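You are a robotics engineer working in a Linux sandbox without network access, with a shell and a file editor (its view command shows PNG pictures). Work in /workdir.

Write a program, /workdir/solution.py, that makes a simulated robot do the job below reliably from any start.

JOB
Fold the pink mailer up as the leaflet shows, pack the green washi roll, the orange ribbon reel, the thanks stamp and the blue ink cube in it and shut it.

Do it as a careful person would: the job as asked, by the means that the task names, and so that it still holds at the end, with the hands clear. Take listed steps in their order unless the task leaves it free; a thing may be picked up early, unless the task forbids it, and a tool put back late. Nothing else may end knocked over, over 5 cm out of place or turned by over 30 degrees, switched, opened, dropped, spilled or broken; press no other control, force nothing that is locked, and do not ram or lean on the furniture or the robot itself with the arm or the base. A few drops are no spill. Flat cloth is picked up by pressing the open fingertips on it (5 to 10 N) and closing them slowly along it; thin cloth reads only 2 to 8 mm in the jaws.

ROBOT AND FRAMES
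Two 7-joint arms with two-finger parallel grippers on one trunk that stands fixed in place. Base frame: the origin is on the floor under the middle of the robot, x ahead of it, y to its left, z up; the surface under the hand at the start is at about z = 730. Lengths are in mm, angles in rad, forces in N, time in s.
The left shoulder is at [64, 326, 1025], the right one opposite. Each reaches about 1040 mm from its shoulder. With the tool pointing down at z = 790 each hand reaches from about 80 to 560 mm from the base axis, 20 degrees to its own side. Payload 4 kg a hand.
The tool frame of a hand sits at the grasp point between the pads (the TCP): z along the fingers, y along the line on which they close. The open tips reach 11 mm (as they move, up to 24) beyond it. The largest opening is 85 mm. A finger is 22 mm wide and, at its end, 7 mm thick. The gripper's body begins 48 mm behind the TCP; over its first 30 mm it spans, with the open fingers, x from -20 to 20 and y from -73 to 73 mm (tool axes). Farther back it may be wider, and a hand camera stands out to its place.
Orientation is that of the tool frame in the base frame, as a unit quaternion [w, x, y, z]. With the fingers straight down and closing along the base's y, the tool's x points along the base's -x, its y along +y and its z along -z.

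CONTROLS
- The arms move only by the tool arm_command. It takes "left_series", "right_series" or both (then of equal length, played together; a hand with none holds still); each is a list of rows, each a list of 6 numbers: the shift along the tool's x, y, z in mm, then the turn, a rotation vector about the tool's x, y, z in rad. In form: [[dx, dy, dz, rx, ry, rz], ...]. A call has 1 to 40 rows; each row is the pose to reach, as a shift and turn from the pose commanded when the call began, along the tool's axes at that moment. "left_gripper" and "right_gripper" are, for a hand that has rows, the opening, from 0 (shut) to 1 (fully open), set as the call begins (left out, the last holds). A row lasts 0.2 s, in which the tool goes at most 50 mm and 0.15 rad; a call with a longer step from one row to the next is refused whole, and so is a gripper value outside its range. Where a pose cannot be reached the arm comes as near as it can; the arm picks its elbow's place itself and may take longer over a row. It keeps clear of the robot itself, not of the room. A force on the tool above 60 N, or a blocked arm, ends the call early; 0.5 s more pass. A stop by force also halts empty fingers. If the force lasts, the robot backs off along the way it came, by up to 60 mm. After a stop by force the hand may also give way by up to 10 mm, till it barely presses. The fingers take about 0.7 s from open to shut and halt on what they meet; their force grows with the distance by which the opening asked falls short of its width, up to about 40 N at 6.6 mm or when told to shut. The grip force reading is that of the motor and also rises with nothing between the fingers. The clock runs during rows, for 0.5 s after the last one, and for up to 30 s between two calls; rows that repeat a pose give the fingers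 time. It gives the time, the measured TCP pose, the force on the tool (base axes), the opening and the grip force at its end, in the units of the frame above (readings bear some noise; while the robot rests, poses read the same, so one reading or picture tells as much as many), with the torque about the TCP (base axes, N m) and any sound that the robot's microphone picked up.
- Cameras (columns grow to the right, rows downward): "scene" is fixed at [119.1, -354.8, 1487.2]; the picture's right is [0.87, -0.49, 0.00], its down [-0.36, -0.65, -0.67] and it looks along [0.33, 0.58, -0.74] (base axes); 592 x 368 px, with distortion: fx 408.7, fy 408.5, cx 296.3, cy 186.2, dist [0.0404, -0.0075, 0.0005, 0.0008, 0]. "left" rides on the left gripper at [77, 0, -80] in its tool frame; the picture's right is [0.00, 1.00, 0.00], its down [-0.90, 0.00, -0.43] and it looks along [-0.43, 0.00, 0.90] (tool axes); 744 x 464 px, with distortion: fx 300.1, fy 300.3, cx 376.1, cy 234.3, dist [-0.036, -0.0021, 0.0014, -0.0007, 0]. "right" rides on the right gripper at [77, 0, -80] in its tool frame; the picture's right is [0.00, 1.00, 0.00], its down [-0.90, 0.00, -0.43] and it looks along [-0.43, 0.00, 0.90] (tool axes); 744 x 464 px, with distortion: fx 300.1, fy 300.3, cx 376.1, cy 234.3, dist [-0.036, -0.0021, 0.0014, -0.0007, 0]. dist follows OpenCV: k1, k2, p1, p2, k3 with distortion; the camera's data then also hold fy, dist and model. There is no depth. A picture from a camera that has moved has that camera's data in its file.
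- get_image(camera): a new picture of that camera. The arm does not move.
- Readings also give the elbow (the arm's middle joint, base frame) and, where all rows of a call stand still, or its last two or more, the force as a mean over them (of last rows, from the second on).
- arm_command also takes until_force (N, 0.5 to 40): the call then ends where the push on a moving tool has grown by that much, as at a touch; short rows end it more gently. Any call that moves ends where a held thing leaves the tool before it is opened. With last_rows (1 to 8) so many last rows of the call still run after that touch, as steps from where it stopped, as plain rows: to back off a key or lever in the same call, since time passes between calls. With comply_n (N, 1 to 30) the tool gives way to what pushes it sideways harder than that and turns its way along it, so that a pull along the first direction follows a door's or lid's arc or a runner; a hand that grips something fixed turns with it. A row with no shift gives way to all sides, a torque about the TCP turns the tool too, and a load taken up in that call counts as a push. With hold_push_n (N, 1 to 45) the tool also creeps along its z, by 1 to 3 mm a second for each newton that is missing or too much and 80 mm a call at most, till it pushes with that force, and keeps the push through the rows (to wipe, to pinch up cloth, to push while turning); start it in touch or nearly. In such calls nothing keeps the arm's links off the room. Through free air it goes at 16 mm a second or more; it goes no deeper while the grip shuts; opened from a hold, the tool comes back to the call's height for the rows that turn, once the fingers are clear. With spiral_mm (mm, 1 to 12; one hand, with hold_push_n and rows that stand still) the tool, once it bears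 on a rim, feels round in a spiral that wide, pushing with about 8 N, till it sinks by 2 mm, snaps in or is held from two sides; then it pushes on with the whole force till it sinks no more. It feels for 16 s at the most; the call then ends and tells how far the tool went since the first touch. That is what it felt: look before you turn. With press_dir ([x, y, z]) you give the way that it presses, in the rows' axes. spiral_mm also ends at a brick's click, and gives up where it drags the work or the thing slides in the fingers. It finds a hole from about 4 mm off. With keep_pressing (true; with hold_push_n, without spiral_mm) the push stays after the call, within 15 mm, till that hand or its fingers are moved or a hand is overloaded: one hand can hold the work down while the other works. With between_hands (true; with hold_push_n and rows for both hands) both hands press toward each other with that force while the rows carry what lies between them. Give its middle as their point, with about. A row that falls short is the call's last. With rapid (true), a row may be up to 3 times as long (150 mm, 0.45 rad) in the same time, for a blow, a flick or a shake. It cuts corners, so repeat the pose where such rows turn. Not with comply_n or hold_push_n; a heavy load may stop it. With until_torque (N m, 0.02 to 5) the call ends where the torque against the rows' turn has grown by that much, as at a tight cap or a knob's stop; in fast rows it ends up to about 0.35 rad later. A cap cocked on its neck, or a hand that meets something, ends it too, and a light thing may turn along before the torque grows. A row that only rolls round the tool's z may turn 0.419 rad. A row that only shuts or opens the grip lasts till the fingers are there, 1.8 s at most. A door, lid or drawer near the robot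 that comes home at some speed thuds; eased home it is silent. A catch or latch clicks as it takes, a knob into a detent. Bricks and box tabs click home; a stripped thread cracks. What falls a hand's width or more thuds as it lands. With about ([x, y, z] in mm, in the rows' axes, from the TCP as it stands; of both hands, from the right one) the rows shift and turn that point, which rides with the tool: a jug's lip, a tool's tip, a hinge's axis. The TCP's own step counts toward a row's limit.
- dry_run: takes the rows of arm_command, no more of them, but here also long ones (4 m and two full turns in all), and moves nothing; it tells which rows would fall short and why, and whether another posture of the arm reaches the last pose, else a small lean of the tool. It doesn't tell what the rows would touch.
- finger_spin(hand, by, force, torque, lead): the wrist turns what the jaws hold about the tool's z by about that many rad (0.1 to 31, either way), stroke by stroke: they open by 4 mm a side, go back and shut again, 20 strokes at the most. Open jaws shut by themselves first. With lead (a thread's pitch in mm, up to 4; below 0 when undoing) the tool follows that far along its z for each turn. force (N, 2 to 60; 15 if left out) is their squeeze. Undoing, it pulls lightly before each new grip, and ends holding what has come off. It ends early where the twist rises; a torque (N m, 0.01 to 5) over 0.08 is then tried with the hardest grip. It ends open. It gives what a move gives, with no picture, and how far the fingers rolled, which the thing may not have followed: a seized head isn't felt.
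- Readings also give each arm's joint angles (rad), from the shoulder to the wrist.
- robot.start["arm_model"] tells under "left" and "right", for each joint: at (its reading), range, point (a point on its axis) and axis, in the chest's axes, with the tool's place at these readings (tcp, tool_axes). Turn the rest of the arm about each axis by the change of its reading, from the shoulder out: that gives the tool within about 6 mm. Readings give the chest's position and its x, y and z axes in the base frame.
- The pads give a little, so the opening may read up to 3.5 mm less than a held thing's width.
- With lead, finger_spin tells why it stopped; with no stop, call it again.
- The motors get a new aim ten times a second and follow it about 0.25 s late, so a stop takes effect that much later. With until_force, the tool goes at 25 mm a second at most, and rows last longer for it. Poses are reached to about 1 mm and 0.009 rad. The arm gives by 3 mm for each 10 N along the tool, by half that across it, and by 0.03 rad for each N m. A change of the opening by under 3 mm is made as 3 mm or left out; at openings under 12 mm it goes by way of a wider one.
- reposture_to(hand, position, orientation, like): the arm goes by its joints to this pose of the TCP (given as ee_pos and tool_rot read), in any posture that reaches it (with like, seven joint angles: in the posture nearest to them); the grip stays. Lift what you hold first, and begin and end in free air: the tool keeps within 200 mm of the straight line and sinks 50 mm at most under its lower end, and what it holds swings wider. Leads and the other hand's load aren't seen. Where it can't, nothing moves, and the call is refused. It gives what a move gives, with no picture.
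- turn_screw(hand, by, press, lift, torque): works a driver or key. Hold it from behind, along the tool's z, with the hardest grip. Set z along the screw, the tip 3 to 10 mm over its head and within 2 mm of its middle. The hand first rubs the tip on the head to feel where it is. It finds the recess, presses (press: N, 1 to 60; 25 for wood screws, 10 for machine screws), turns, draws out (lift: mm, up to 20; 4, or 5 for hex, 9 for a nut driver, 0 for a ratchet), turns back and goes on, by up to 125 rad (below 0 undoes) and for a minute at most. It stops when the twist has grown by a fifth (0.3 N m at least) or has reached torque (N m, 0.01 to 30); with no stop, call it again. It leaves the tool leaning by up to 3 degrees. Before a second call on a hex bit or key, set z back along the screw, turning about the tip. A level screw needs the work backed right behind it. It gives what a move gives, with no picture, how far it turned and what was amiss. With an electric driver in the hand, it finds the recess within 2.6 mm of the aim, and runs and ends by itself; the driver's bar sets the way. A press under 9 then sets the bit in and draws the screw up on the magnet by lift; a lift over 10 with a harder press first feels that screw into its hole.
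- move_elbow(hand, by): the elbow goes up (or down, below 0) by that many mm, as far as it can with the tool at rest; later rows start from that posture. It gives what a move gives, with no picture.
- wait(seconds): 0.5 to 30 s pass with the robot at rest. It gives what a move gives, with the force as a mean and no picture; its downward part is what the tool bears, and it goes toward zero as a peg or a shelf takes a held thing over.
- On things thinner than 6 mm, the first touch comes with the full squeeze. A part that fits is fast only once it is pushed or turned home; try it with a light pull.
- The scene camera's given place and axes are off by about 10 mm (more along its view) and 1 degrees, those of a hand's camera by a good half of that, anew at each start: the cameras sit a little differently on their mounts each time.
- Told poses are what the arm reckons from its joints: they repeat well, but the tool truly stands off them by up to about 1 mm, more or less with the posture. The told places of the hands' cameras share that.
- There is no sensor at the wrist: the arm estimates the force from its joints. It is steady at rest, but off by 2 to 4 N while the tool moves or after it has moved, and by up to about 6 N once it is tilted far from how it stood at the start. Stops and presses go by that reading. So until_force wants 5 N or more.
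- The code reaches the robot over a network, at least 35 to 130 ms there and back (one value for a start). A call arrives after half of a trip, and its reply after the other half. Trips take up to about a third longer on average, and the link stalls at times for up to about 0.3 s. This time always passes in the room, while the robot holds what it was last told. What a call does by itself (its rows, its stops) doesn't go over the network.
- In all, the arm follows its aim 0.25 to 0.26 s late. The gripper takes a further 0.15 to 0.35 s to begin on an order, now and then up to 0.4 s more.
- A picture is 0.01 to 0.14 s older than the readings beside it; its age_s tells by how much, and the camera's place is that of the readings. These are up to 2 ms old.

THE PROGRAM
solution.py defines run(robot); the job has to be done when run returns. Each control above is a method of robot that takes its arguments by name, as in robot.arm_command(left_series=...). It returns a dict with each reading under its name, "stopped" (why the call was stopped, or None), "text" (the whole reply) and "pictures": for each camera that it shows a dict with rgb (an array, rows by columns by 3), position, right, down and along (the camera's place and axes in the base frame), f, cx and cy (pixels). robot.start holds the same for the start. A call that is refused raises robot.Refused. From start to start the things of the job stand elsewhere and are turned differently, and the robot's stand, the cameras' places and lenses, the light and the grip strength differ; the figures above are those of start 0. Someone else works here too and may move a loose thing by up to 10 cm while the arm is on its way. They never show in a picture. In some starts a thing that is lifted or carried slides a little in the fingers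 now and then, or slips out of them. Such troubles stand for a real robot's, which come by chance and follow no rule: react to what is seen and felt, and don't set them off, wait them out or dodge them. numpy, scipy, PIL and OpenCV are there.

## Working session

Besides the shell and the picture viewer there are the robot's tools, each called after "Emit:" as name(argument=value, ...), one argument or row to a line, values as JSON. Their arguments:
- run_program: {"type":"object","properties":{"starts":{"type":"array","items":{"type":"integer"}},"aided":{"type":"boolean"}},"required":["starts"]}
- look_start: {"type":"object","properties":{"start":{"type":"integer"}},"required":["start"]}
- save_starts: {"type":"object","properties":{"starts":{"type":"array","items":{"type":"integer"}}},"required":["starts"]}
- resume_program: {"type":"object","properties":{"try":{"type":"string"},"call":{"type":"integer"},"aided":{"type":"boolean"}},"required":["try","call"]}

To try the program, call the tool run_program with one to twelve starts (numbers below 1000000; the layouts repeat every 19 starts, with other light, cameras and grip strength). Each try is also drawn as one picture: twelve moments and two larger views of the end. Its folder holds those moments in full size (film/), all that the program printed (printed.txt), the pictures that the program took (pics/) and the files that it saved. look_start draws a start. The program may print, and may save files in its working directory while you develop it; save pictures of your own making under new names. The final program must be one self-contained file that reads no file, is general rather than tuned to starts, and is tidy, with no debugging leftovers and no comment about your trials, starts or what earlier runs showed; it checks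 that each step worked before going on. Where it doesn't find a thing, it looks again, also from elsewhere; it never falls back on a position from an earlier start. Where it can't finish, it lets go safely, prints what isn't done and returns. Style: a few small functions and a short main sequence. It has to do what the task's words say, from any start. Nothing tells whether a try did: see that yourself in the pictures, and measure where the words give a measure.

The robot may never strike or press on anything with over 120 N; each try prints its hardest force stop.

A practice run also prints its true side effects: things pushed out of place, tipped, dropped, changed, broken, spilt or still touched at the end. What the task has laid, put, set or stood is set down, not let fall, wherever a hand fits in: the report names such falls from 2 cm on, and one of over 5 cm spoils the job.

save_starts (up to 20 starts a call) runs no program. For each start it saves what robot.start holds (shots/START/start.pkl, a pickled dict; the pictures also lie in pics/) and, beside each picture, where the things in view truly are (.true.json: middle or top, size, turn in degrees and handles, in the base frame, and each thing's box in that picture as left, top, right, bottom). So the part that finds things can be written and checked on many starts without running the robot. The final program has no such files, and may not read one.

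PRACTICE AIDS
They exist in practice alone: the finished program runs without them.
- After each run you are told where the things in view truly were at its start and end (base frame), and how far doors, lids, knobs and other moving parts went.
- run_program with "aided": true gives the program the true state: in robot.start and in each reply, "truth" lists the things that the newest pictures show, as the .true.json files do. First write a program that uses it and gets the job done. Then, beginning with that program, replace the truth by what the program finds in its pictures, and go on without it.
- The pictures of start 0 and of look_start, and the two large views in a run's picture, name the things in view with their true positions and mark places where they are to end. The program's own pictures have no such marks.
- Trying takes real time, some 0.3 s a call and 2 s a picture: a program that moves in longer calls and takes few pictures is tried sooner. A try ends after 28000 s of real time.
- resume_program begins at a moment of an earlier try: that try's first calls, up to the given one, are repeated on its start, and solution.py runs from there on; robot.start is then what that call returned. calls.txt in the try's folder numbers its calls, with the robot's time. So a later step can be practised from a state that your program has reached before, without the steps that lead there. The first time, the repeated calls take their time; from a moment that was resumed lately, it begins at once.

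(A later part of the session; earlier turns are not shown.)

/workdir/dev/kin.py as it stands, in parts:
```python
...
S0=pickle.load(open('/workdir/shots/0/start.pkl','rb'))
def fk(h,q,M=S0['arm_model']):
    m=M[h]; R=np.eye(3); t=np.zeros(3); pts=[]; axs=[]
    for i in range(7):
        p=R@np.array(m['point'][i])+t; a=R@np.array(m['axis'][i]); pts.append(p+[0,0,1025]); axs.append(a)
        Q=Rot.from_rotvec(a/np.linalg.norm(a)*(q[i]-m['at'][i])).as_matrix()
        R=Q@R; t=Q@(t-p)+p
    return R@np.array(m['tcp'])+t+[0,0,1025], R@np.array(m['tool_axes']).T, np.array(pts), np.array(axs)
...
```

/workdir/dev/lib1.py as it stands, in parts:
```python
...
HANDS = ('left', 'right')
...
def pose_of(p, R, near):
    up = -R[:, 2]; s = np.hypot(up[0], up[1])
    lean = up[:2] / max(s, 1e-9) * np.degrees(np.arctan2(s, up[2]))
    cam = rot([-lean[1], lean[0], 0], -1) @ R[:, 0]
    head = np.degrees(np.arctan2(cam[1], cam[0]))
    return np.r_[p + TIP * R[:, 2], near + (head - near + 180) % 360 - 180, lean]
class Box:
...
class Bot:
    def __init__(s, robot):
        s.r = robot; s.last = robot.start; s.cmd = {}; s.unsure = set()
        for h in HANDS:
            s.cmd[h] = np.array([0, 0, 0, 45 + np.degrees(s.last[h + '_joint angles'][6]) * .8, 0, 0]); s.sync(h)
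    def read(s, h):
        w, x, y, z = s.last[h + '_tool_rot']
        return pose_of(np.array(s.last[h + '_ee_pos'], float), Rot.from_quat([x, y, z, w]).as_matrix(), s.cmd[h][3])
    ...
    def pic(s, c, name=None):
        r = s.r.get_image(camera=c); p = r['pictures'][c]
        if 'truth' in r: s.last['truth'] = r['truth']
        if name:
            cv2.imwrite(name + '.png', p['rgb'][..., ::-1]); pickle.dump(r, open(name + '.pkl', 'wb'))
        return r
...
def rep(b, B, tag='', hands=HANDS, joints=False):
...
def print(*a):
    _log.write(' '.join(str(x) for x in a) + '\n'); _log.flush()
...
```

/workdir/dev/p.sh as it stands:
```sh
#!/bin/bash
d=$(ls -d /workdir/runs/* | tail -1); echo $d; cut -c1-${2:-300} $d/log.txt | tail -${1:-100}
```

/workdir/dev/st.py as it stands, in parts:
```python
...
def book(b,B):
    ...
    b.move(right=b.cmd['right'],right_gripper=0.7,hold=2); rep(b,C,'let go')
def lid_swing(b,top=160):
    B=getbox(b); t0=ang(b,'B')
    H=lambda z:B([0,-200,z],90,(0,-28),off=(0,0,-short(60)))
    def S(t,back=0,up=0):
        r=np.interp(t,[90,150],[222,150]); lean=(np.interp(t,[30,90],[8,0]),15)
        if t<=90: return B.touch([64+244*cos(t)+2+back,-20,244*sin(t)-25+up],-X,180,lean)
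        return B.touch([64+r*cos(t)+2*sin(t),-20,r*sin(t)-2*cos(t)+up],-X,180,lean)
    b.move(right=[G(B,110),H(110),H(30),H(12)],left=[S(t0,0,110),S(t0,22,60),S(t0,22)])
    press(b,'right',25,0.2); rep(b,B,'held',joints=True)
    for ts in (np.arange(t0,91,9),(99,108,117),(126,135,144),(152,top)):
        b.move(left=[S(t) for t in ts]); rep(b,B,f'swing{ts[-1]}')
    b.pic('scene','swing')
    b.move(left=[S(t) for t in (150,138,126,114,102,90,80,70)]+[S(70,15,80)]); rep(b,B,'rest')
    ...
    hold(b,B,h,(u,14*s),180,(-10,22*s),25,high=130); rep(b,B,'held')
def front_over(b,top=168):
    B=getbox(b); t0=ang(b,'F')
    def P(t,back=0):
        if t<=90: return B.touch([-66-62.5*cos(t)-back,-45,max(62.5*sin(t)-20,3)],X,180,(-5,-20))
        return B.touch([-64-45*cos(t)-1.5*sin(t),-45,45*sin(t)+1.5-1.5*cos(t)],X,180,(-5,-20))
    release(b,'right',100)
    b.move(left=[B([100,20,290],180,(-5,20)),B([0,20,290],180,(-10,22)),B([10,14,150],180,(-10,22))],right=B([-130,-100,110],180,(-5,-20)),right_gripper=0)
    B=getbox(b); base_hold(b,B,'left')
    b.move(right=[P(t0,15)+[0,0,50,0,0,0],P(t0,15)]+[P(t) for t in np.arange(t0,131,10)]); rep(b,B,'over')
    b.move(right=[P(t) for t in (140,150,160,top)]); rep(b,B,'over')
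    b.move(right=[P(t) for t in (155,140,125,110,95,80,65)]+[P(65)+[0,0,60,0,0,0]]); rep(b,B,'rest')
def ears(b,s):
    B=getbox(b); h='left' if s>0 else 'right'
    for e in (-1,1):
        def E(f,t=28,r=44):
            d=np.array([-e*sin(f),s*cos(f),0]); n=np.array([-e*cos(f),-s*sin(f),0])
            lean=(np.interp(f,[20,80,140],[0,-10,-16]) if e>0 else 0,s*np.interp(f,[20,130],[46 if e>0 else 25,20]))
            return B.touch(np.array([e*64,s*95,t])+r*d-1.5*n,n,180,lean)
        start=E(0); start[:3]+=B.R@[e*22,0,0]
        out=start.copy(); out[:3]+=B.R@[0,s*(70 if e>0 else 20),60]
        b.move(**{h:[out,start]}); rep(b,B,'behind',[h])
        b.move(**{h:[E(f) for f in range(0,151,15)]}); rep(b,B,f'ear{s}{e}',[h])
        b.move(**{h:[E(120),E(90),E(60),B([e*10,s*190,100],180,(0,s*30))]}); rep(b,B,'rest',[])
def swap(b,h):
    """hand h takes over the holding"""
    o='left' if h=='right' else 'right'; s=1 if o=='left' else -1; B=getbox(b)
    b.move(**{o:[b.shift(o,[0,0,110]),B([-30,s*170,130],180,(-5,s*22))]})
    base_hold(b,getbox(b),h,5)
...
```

```bash
cd /workdir && dev/p.sh 70 260
```

```text
/workdir/runs/026_start0
[start] t=37 l:(132,-9,190) e(0,0,0) F(-2,-0,-0) r:(-49,-45,21) e(0,0,0) F(2,2,2) w3 | box(16,1,2) y0 t0 F=90 
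[held] t=41 l:(116,-9,6) e(-4,-1,10) F(-9,-1,29) r:(-49,-45,21) e(-0,0,-0) F(2,2,3) w3 | box(16,1,1) y0 t0 
[back] t=44 l:(118,-10,7) e(-3,-1,11) F(-7,-1,30) r:(-16,-45,107) e(9,-0,-2) F(11,4,-10) w3 | box(31,1,47) y0 t40 F=58 B=36 lid=4 
[free] t=47 l:(115,197,201) e(0,0,0) F(-1,-0,0) r:(-26,-44,108) e(-1,1,-1) F(-0,0,-2) w3 | box(21,2,48) y0 t40 F=60 
[laid] t=49 l:(55,197,201) e(-0,-0,-0) F(-1,0,-0) r:(-65,-44,21) e(-1,1,1) F(-2,2,1) w3 | box(-1,3,2) y1 t0 F=90 B=26 
[let go] t=51 l:(55,197,201) e(0,-0,-0) F(-1,0,-0) r:(-64,-43,21) e(-0,2,0) F(-0,1,-1) w60 | box(3,3,1) y1 t0 F=65 
  TEXT ['left hand out of reach, approached as far as the arm can: row 26 (row 26: joint 7 at its end (1 is at the shoulder); short by 11.0 mm and 0.0 rad)']
STOPPED None
[held] t=59 l:(312,-19,152) e(-0,0,-0) F(-0,0,-1) q[ 0.   1.3  1.3  0.2 -1.5  2.  -3.1] r:(-1,-201,68) e(0,1,0) F(0,2,1) w60 q[ 0.3  0.8 -0.5  1.8 -0.1  0.3  1. ] | box(0,0,1) y0 t0 lid=-1 
[swing89.4] t=62 l:(81,-20,218) e(0,0,0) F(-1,0,-0) r:(-0,-203,53) e(1,-1,-14) F(-1,3,-0) w60 | box(-35,2,1) y-1 t0 lid=0 
[swing117] t=64 l:(-10,-19,170) e(-1,1,-0) F(-1,-0,-1) r:(-0,-203,53) e(1,-1,-15) F(-1,2,-0) w60 | box(-35,2,1) y-1 t0 B=29 
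[swing144] t=66 l:(-51,-19,94) e(0,1,-0) F(-0,0,-1) r:(-0,-202,53) e(1,-1,-15) F(-0,2,-1) w60 | box(-35,2,1) y-1 t0 
[swing160] t=66 l:(-66,-19,52) e(-1,1,-1) F(-1,0,1) r:(-0,-203,53) e(1,-1,-15) F(-1,2,-0) w60 | box(-35,2,1) y-1 t0 
[rest] t=71 l:(175,-21,285) e(-1,-1,1) F(0,0,-0) r:(-0,-203,53) e(1,-1,-15) F(-1,2,-0) w60 | box(-35,2,1) y-1 t0 
[held] t=80 l:(20,15,4) e(-1,-1,8) F(-2,-3,25) r:(-130,-100,110) e(-0,-0,-0) F(-0,2,0) | box(0,0,1) y0 t0 
[over] t=83 l:(20,15,5) e(-1,-1,8) F(-2,-3,26) r:(-53,-46,40) e(-2,-1,0) F(-5,1,2) | box(0,0,1) y0 t0 F=122 
[over] t=84 l:(20,16,4) e(-1,-1,8) F(-1,-2,24) r:(-38,-45,26) e(-7,0,14) F(-13,-9,24) | box(0,1,1) y0 t0 F=147 LFe=-25 RFe=-25 
[rest] t=86 l:(20,16,4) e(-1,-1,8) F(-1,-2,26) r:(-104,-45,96) e(-1,0,-0) F(1,2,-1) | box(0,1,1) y0 t0 F=75 LFe=-13 RFe=-13 
[behind] t=88 r:(-104,-145,42) e(-5,-6,14) F(-11,-19,35) | box(1,1,1) y0 t0 F=67 LFe=-11 
  TEXT ['stopped in row 2 (right hand): the force on the tool passed its limit at 60 N (the readings are from after the stop); the commanded pose is now the measured one']
STOPPED stopped in row 2 (right hand): the force on the tool passed its limit at 60 N (the readings are from after the stop); the commanded pose is now the measured one
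[ear-1-1] t=89 r:(-99,-143,42) e(-1,-0,0) F(-2,-0,1) | box(3,4,1) y0 t0 F=63 B=28 LFe=-9 RFe=-9 
[rest] t=91 | box(18,21,1) y1 t0 F=58 B=26 LFe=-7 RFe=-7 
[behind] t=93 r:(100,-140,28) e(1,-1,-0) F(-2,0,-0) | box(18,21,1) y1 t0 
[ear-11] t=96 r:(31,-64,28) e(0,-0,-0) F(-1,1,-1) | box(18,21,1) y1 t0 
[rest] t=98 | box(18,21,1) y1 t0 
[held] t=105 l:(-30,170,130) e(-0,-1,0) F(-1,-0,-0) r:(5,-13,5) e(-2,-3,8) F(-4,-6,25) | box(1,1,1) y0 t0 F=61 LFe=-8 RFe=-8 
[behind] t=107 l:(-100,140,28) e(-1,1,0) F(-2,2,2) | box(-1,0,1) y0 t0 F=32 LFe=-3 RFe=-2 
[ear1-1] t=110 l:(-31,65,27) e(-1,1,-1) F(-0,-1,1) | box(-1,0,1) y0 t0 F=58 LFe=-7 RFe=-7 
[rest] t=113 | box(-1,0,1) y0 t0 
[behind] t=115 l:(98,139,27) e(-0,-0,-1) F(-1,-1,0) | box(0,0,1) y0 t0 B=24 LBe=-2 
[ear11] t=118 l:(30,64,27) e(-0,0,-1) F(-0,-1,-0) | box(0,0,1) y0 t0 
[rest] t=121 | box(0,0,1) y0 t0 
```

```bash
cd /workdir && cat dev/kin.py; python3 - <<'EOF'
import pickle,numpy as np
np.set_printoptions(precision=2,suppress=True,linewidth=200)
s=pickle.load(open('shots/0/start.pkl','rb'))
for h in ('left','right'):
    m=s['arm_model'][h]
    js=m['joints'] if isinstance(m,dict) and 'joints' in m else m
    print(h,[ (j['range'],np.round(j['axis'],2).tolist()) for j in js])
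EOF
```

```text
import numpy as np, pickle
from scipy.spatial.transform import Rotation as Rot
S0=pickle.load(open('/workdir/shots/0/start.pkl','rb'))
def fk(h,q,M=S0['arm_model']):
    m=M[h]; R=np.eye(3); t=np.zeros(3); pts=[]; axs=[]
    for i in range(7):
        p=R@np.array(m['point'][i])+t; a=R@np.array(m['axis'][i]); pts.append(p+[0,0,1025]); axs.append(a)
        Q=Rot.from_rotvec(a/np.linalg.norm(a)*(q[i]-m['at'][i])).as_matrix()
        R=Q@R; t=Q@(t-p)+p
    return R@np.array(m['tcp'])+t+[0,0,1025], R@np.array(m['tool_axes']).T, np.array(pts), np.array(axs)
def ik(h,p,R,q0,qn=None,it=60):
    q=np.array(q0,float); lim=np.array(S0['arm_model'][h]['range'])
    for _ in range(it):
        pp,RR,pts,ax=fk(h,q)
        e=np.r_[(p-pp)/300,Rot.from_matrix(R@RR.T).as_rotvec()]
        J=np.vstack([np.cross(ax,pp-pts).T/300,ax.T])
        Ji=J.T@np.linalg.inv(J@J.T+1e-3*np.eye(6)); dq=Ji@e
        if qn is not None: dq+=(np.eye(7)-np.linalg.pinv(J)@J)@(qn-q)*0.2
        q=np.clip(q+dq*min(1,0.4/np.abs(dq).max()),lim[:,0],lim[:,1])
    return q,np.linalg.norm(e)*300Traceback (most recent call last):
  File "<stdin>", line 7, in <module>
TypeError: string indices must be integers, not 'str'
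```

```bash
cd /workdir && python3 - <<'EOF'
import sys; sys.path.insert(0,'dev')
from geo import *
from kin import *
np.set_printoptions(precision=2)
for h in HANDS: print(h,np.array(S0['arm_model'][h]['range']).T, np.array(S0['arm_model'][h]['point'])[:2], np.array(S0['arm_model'][h]['axis'])[[0,6]])
for h,q in (('left',[0,1.1,.4,1.4,-.7,1.4,.6]),('left',[.1,.8,.7,2.3,-1.2,.9,0]),('left',[0,1.3,1.3,.2,-1.5,2,-3.1]),('left',[2.409, -0.841, 1.45, 1.632, 0.834, 1.62, 2.178]),('right',[.3,.8,-.5,1.8,-.1,.3,1.]),('right',[.1,.9,-.8,2,.7,-.1,1.9])):
    p,R,pts,_=fk(h,q); print(h,pose_of(p,R,90),'elbow',pts[3])
    q=np.array(q,float); q[6]+=.5; p,R,_,_=fk(h,q); print('   q7+.5',pose_of(p,R,90)[3])
EOF
```

```text
left [[-3.05 -2.2  -3.05  0.03 -3.05 -2.04 -3.05]
 [ 3.05  2.2   3.05  2.53  3.05  2.04  3.05]] [[  60.   330.  -128.4]
 [  63.6  326.     0. ]] [[ 0.  0. -1.]
 [ 0.  0. -1.]]
right [[-3.05 -2.2  -3.05  0.03 -3.05 -2.04 -3.05]
 [ 3.05  2.2   3.05  2.53  3.05  2.04  3.05]] [[  60.  -330.  -128.4]
 [  60.8 -335.3    0. ]] [[ 0.  0.  1.]
 [-0. -0.  1.]]
left [480.88 293.87 719.04   4.66  24.73  29.  ] elbow [ 436.18  335.92 1213.63]
   q7+.5 -23.98419620485643
left [352.   326.65 729.62  91.6    0.78  22.47] elbow [ 363.93  306.46 1315.2 ]
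   q7+.5 62.95454071881255
left [712.42 311.2  875.41 184.39  10.08  15.23] elbow [ 467.13  340.12 1131.6 ]
   q7+.5 155.743469819695
left [472.24 268.33 996.87 179.95   0.01  -0.01] elbow [ 297.38  528.73 1310.32]
   q7+.5 151.3000433956057
right [437.34  93.75 785.28  86.94  -1.19 -27.82] elbow [ 348.13 -247.29 1320.35]
   q7+.5 115.59253429620799
right [394.57 147.15 826.6  179.09  -2.23 -46.38] elbow [ 385.85 -304.62 1290.14]
   q7+.5 207.73992169228592
```

```bash
cd /workdir
python3 - <<'EOF'
s=open('/workdir/dev/lib1.py').read()
s=s.replace("45 + np.degrees(s.last[h + '_joint angles'][6]) * .8","(90 - 50 * s.last[h + '_joint angles'][6] if h == 'left' else 40 + 50 * s.last[h + '_joint angles'][6])")
open('/workdir/dev/lib1.py','w').write(s)
s=open('/workdir/dev/st.py').read()
s=s.replace("lean=(np.interp(t,[30,90],[8,0]),15)","lean=(np.interp(t,[30,90],[-8,0]),15)")
s=s.replace("left=[S(t0,0,110),S(t0,22,60),S(t0,22)])","left=[S(t0,-70,90),S(t0,24,55),S(t0,24)])")
s=s.replace("def lid_swing(b,top=160)","def lid_swing(b,top=152)").replace("(126,135,144),(152,top)","(126,135),(144,top)")
s=s.replace("def front_over(b,top=168)","def front_over(b,top=165)")
s=s.replace("start=E(0); start[:3]+=B.R@[e*22,0,0]","start=E(0); start[:3]+=B.R@[e*45,0,0]")
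s=s.replace("[E(f) for f in range(0,151,15)]","[E(-15)]+[E(f) for f in range(0,151,15)]")
open('/workdir/dev/st.py','w').write(s)
EOF
cat > dev/e1.py <<'EOF'
def run(robot):
    b=Bot(robot); p=b.read('right'); B=Box(p[0]+64,p[1]+45,0); rep(b,B,'start')
    book(b,B); lid_swing(b); front_over(b); ears(b,-1); swap(b,'right'); ears(b,1); b.pic('scene','ears')
EOF
cat dev/lib1.py dev/st.py dev/e1.py > solution.py
```

```text
(no output)
```

Emit:
resume_program(
  try="runs/021_start0",
  call=12,
  aided=true,
)

```text
start 0: the program ran to its end; ended at 126 s after 37 calls; force stops 1, the hardest at 60 N; side effects: swap box is still touched; picture: runs/027_start0/film.png
truly, at the start (base frame, mm): pink mailer middle [412.0, 252.0, 731.0], turned -63.0 degrees; green washi roll middle [314.0, -5.0, 743.0], turned 75.0 degrees; pink mailer inside top [416.0, 254.0, 733.0], turned -63.0 degrees; orange ribbon reel middle [387.0, -114.0, 743.0], turned -125.0 degrees; thanks stamp middle [291.0, -88.0, 743.0], turned -99.0 degrees; blue ink cube middle [410.0, -31.0, 743.0], turned -111.0 degrees; pink mailer back wall middle [497.0, 296.0, 731.0], turned to -0.0 degrees (shut 90.0, open 0.0); teal t-shirt middle [588.0, -250.0, 763.0], its own corners (two of the hem, then the upper outer ends) [[509.0, -197.0, 732.0], [684.0, -177.0, 735.0], [655.0, -245.0, 731.0], [566.0, -253.0, 731.0]], the middle of its top edge [652.0, -267.0, 732.0], 18% lying open; pink mailer right back ear middle [553.0, 185.0, 731.0], turned to 0.0 degrees (shut 90.0, open 0.0); pink mailer lid middle [581.0, 338.0, 731.0], turned to -0.0 degrees (shut 90.0, open 0.0); pink mailer right outer wall middle [472.0, 136.0, 731.0], turned to 0.0 degrees (shut 90.0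, open 0.0); pink mailer left back ear middle [439.0, 405.0, 731.0], turned to 0.0 degrees (shut 90.0, open 0.0); pink mailer left outer wall middle [353.0, 367.0, 731.0], turned to 0.0 degrees (shut 90.0, open 0.0); pink mailer front wall middle [328.0, 208.0, 731.0], turned to 0.0 degrees (shut 90.0, open 0.0); pink mailer right lid wing middle [632.0, 241.0, 731.0], turned to 0.0 degrees (shut 90.0, open 0.0); pink mailer right wall top middle [488.0, 105.0, 731.0], turned to 0.0 degrees (shut 90.0, open 0.0)
truly, at the end (base frame, mm): pink mailer middle [423.0, 310.0, 731.0], turned -85.0 degrees; pink mailer inside top [427.0, 310.0, 733.0], turned -85.0 degrees; orange ribbon reel middle [387.0, -114.0, 743.0], turned -125.0 degrees; blue ink cube middle [410.0, -31.0, 743.0], turned -111.0 degrees; pink mailer back wall middle [500.0, 317.0, 760.0], turned to 63.6 degrees (shut 90.0, open 0.0); pink mailer front wall middle [348.0, 303.0, 761.0], turned to 70.3 degrees (shut 90.0, open 0.0); pink mailer right front ear middle [384.0, 203.0, 769.0], turned to 74.1 degrees (shut 90.0, open 0.0); pink mailer right back ear middle [485.0, 210.0, 771.0], turned to 70.0 degrees (shut 90.0, open 0.0); pink mailer right outer wall middle [434.0, 180.0, 732.0], turned to 0.1 degrees (shut 90.0, open 0.0); pink mailer left inner wall middle [405.0, 508.0, 732.0], turned to -0.1 degrees (shut 90.0, open 0.0); pink mailer left wall top middle [408.0, 474.0, 732.0], turned to -0.1 degrees (shut 90.0, open 0.0); pink mailer left back ear middle [467.0, 419.0, 770.0], turned to 68.9 degrees (shut 90.0, open 0.0); pink mailer left lid wing middle [524.0, 430.0, 849.0], turned to 0.6 degrees (shut 90.0, open 0.0); pink mailer left outer wall middle [411.0, 439.0, 732.0],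 turned to 0.1 degrees (shut 90.0, open 0.0); pink mailer left front ear middle [365.0, 409.0, 769.0], turned to 71.2 degrees (shut 90.0, open 0.0); pink mailer lid middle [534.0, 320.0, 847.0], turned to 8.5 degrees (shut 90.0, open 0.0)
truly, parts that move: pink mailer back wall turns from 90 (shut) to 0 (open) degrees: -0 at the start, -0.1 to 136.8 on the way, 63.6 at the end; pink mailer right back ear turns from 90 (shut) to 0 (open) degrees: 0 at the start, -2 to 134 on the way, 70 at the end; pink mailer lid turns from 90 (shut) to 0 (open) degrees: -0 at the start, -0 to 26.1 on the way, 8.5 at the end; pink mailer right outer wall turns from 90 (shut) to 0 (open) degrees: 0 at the start, 0 to 0.4 on the way, 0.1 at the end; pink mailer left back ear turns from 90 (shut) to 0 (open) degrees: 0 at the start, -1.1 to 137.3 on the way, 68.9 at the end; pink mailer left outer wall turns from 90 (shut) to 0 (open) degrees: 0 at the start, 0 to 0.4 on the way, 0.1 at the end; pink mailer front wall turns from 90 (shut) to 0 (open) degrees: 0 at the start, 0 to 134.4 on the way, 70.3 at the end; pink mailer right lid wing turns from 90 (shut) to 0 (open) degrees: 0 at the start, 0 to 0.7 on the way, 0.7 at the end
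```

```bash
cd /workdir && dev/p.sh 70 260
```

```text
/workdir/runs/027_start0
[start] t=37 l:(117,-9,190) e(0,0,0) F(-2,-0,-0) r:(-64,-45,21) e(0,0,0) F(2,2,2) w3 | box(1,1,2) y0 t0 F=90 
[held] t=41 l:(117,-9,6) e(-4,-0,9) F(-8,-0,28) r:(-64,-45,21) e(-0,0,-0) F(2,1,3) w3 | box(-0,1,2) y0 t0 
[back] t=44 l:(118,-9,6) e(-3,-0,9) F(-5,-1,27) r:(-25,-46,109) e(-0,-1,0) F(-1,-1,0) w3 | box(19,1,46) y0 t43 F=56 B=42 lid=1 
[free] t=47 l:(115,198,199) e(0,0,0) F(-1,-1,-0) r:(-25,-45,108) e(-1,0,-1) F(0,1,-1) w3 | box(19,1,46) y0 t42 F=58 B=41 
[laid] t=49 l:(71,197,199) e(-0,-0,-0) F(-2,-0,0) r:(-64,-44,21) e(-0,1,1) F(-2,2,4) w3 | box(0,3,2) y1 t0 F=90 B=29 
[let go] t=51 l:(71,197,199) e(0,-0,-0) F(-2,-0,0) r:(-64,-44,21) e(-0,1,0) F(-1,1,0) w60 | box(3,2,1) y1 t0 F=64 
[held] t=60 l:(315,-20,92) e(0,0,0) F(-0,-1,0) q[ 0.3  1.1  1.1  1.1 -1.2  1.4 -2.5] r:(-0,-197,3) e(-2,-1,8) F(-4,-3,25) w61 q[ 0.3  0.9 -0.5  1.8 -0.   0.2  1. ] | box(0,0,2) y0 t0 
[swing82.6] t=63 l:(110,-20,217) e(1,-0,-0) F(0,-1,1) r:(-0,-197,3) e(-2,-1,8) F(-4,-3,25) w61 | box(0,0,2) y1 t0 lid=8 tuck=2 
[swing117] t=64 l:(-8,-21,170) e(1,-1,0) F(-1,1,0) r:(-0,-197,3) e(-2,-1,8) F(-4,-3,25) w61 | box(0,0,2) y1 t0 lid=9 
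[swing135] t=66 l:(-41,-20,120) e(1,-0,-0) F(0,-1,0) r:(-0,-197,3) e(-2,-1,8) F(-4,-3,25) w61 | box(0,0,2) y1 t0 lid=16 
[swing152] t=66 l:(-55,-21,72) e(1,-1,0) F(1,-0,2) r:(-0,-197,3) e(-2,-1,8) F(-4,-3,25) w61 | box(0,0,2) y1 t0 B=137 lid=26 RBe=-2 
[rest] t=71 l:(177,-19,284) e(1,1,-0) F(-0,1,-0) r:(-0,-197,3) e(-2,-1,8) F(-4,-3,25) w61 | box(0,0,2) y1 t0 lid=9 
  TEXT ['stopped in row 3 (right hand): the held thing left the tool; the commanded pose is now the measured one']
STOPPED stopped in row 3 (right hand): the held thing left the tool; the commanded pose is now the measured one
[held] t=81 l:(20,15,4) e(-2,-1,8) F(-5,-1,24) r:(-130,-99,110) e(-1,-0,0) F(0,2,1) | box(0,0,1) y0 t0 B=65 LBe=-1 
[over] t=83 l:(20,15,5) e(-2,-1,8) F(-3,-2,24) r:(-53,-45,41) e(-2,-0,1) F(-6,-0,2) | box(0,0,1) y0 t0 F=122 
  TEXT ['stopped in row 4 (left hand): the force on the tool passed its limit at 60 N (the readings are from after the stop); the commanded pose is now the measured one']
STOPPED stopped in row 4 (left hand): the force on the tool passed its limit at 60 N (the readings are from after the stop); the commanded pose is now the measured one
[over] t=85 l:(21,17,5) e(-1,1,1) F(-2,2,3) r:(-38,-43,34) e(0,1,1) F(0,2,3) | box(6,2,1) y1 t0 F=134 B=63 lid=9 
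[rest] t=87 l:(21,17,5) e(-1,0,1) F(-1,1,4) r:(-105,-45,94) e(0,0,0) F(-1,3,0) | box(7,2,1) y1 t0 F=72 LFe=-1 RFe=-1 
[behind] t=89 r:(-121,-139,28) e(0,0,-0) F(-2,1,0) | box(0,0,1) y0 t0 
[ear-1-1] t=92 r:(-29,-64,28) e(1,0,-0) F(-1,1,0) | box(4,-0,1) y3 t0 F=69 RFe=147 
[rest] t=94 | box(4,-0,1) y3 t0 F=68 RFe=74 
[behind] t=96 r:(122,-139,28) e(1,-0,-0) F(-1,0,-1) | box(4,-0,1) y3 t0 
[ear-11] t=100 r:(31,-64,28) e(1,-0,-0) F(-1,2,1) | box(2,-0,1) y2 t0 B=64 RBe=134 
[rest] t=103 | box(2,-0,1) y2 t0 B=63 RBe=70 
[held] t=110 l:(-33,169,130) e(-1,-2,0) F(0,-1,-1) r:(7,-14,5) e(-2,-3,8) F(-4,-7,25) | box(0,0,1) y0 t0 
[behind] t=112 l:(-122,139,28) e(-1,-0,-0) F(-0,-0,0) | box(0,0,1) y0 t0 
[ear1-1] t=115 l:(-30,64,28) e(-0,-0,0) F(-0,1,0) | box(1,-0,1) y0 t0 F=71 LFe=141 
[rest] t=117 | box(1,1,1) y0 t0 F=70 LFe=71 
[behind] t=120 l:(121,139,27) e(-1,0,-1) F(-1,-0,-1) | box(1,1,1) y0 t0 
[ear11] t=123 l:(29,63,28) e(-1,-0,-0) F(-0,1,-0) | box(1,1,1) y0 t0 B=66 LBe=137 
[rest] t=126 | box(1,1,1) y0 t0 B=64 LBe=69 
```

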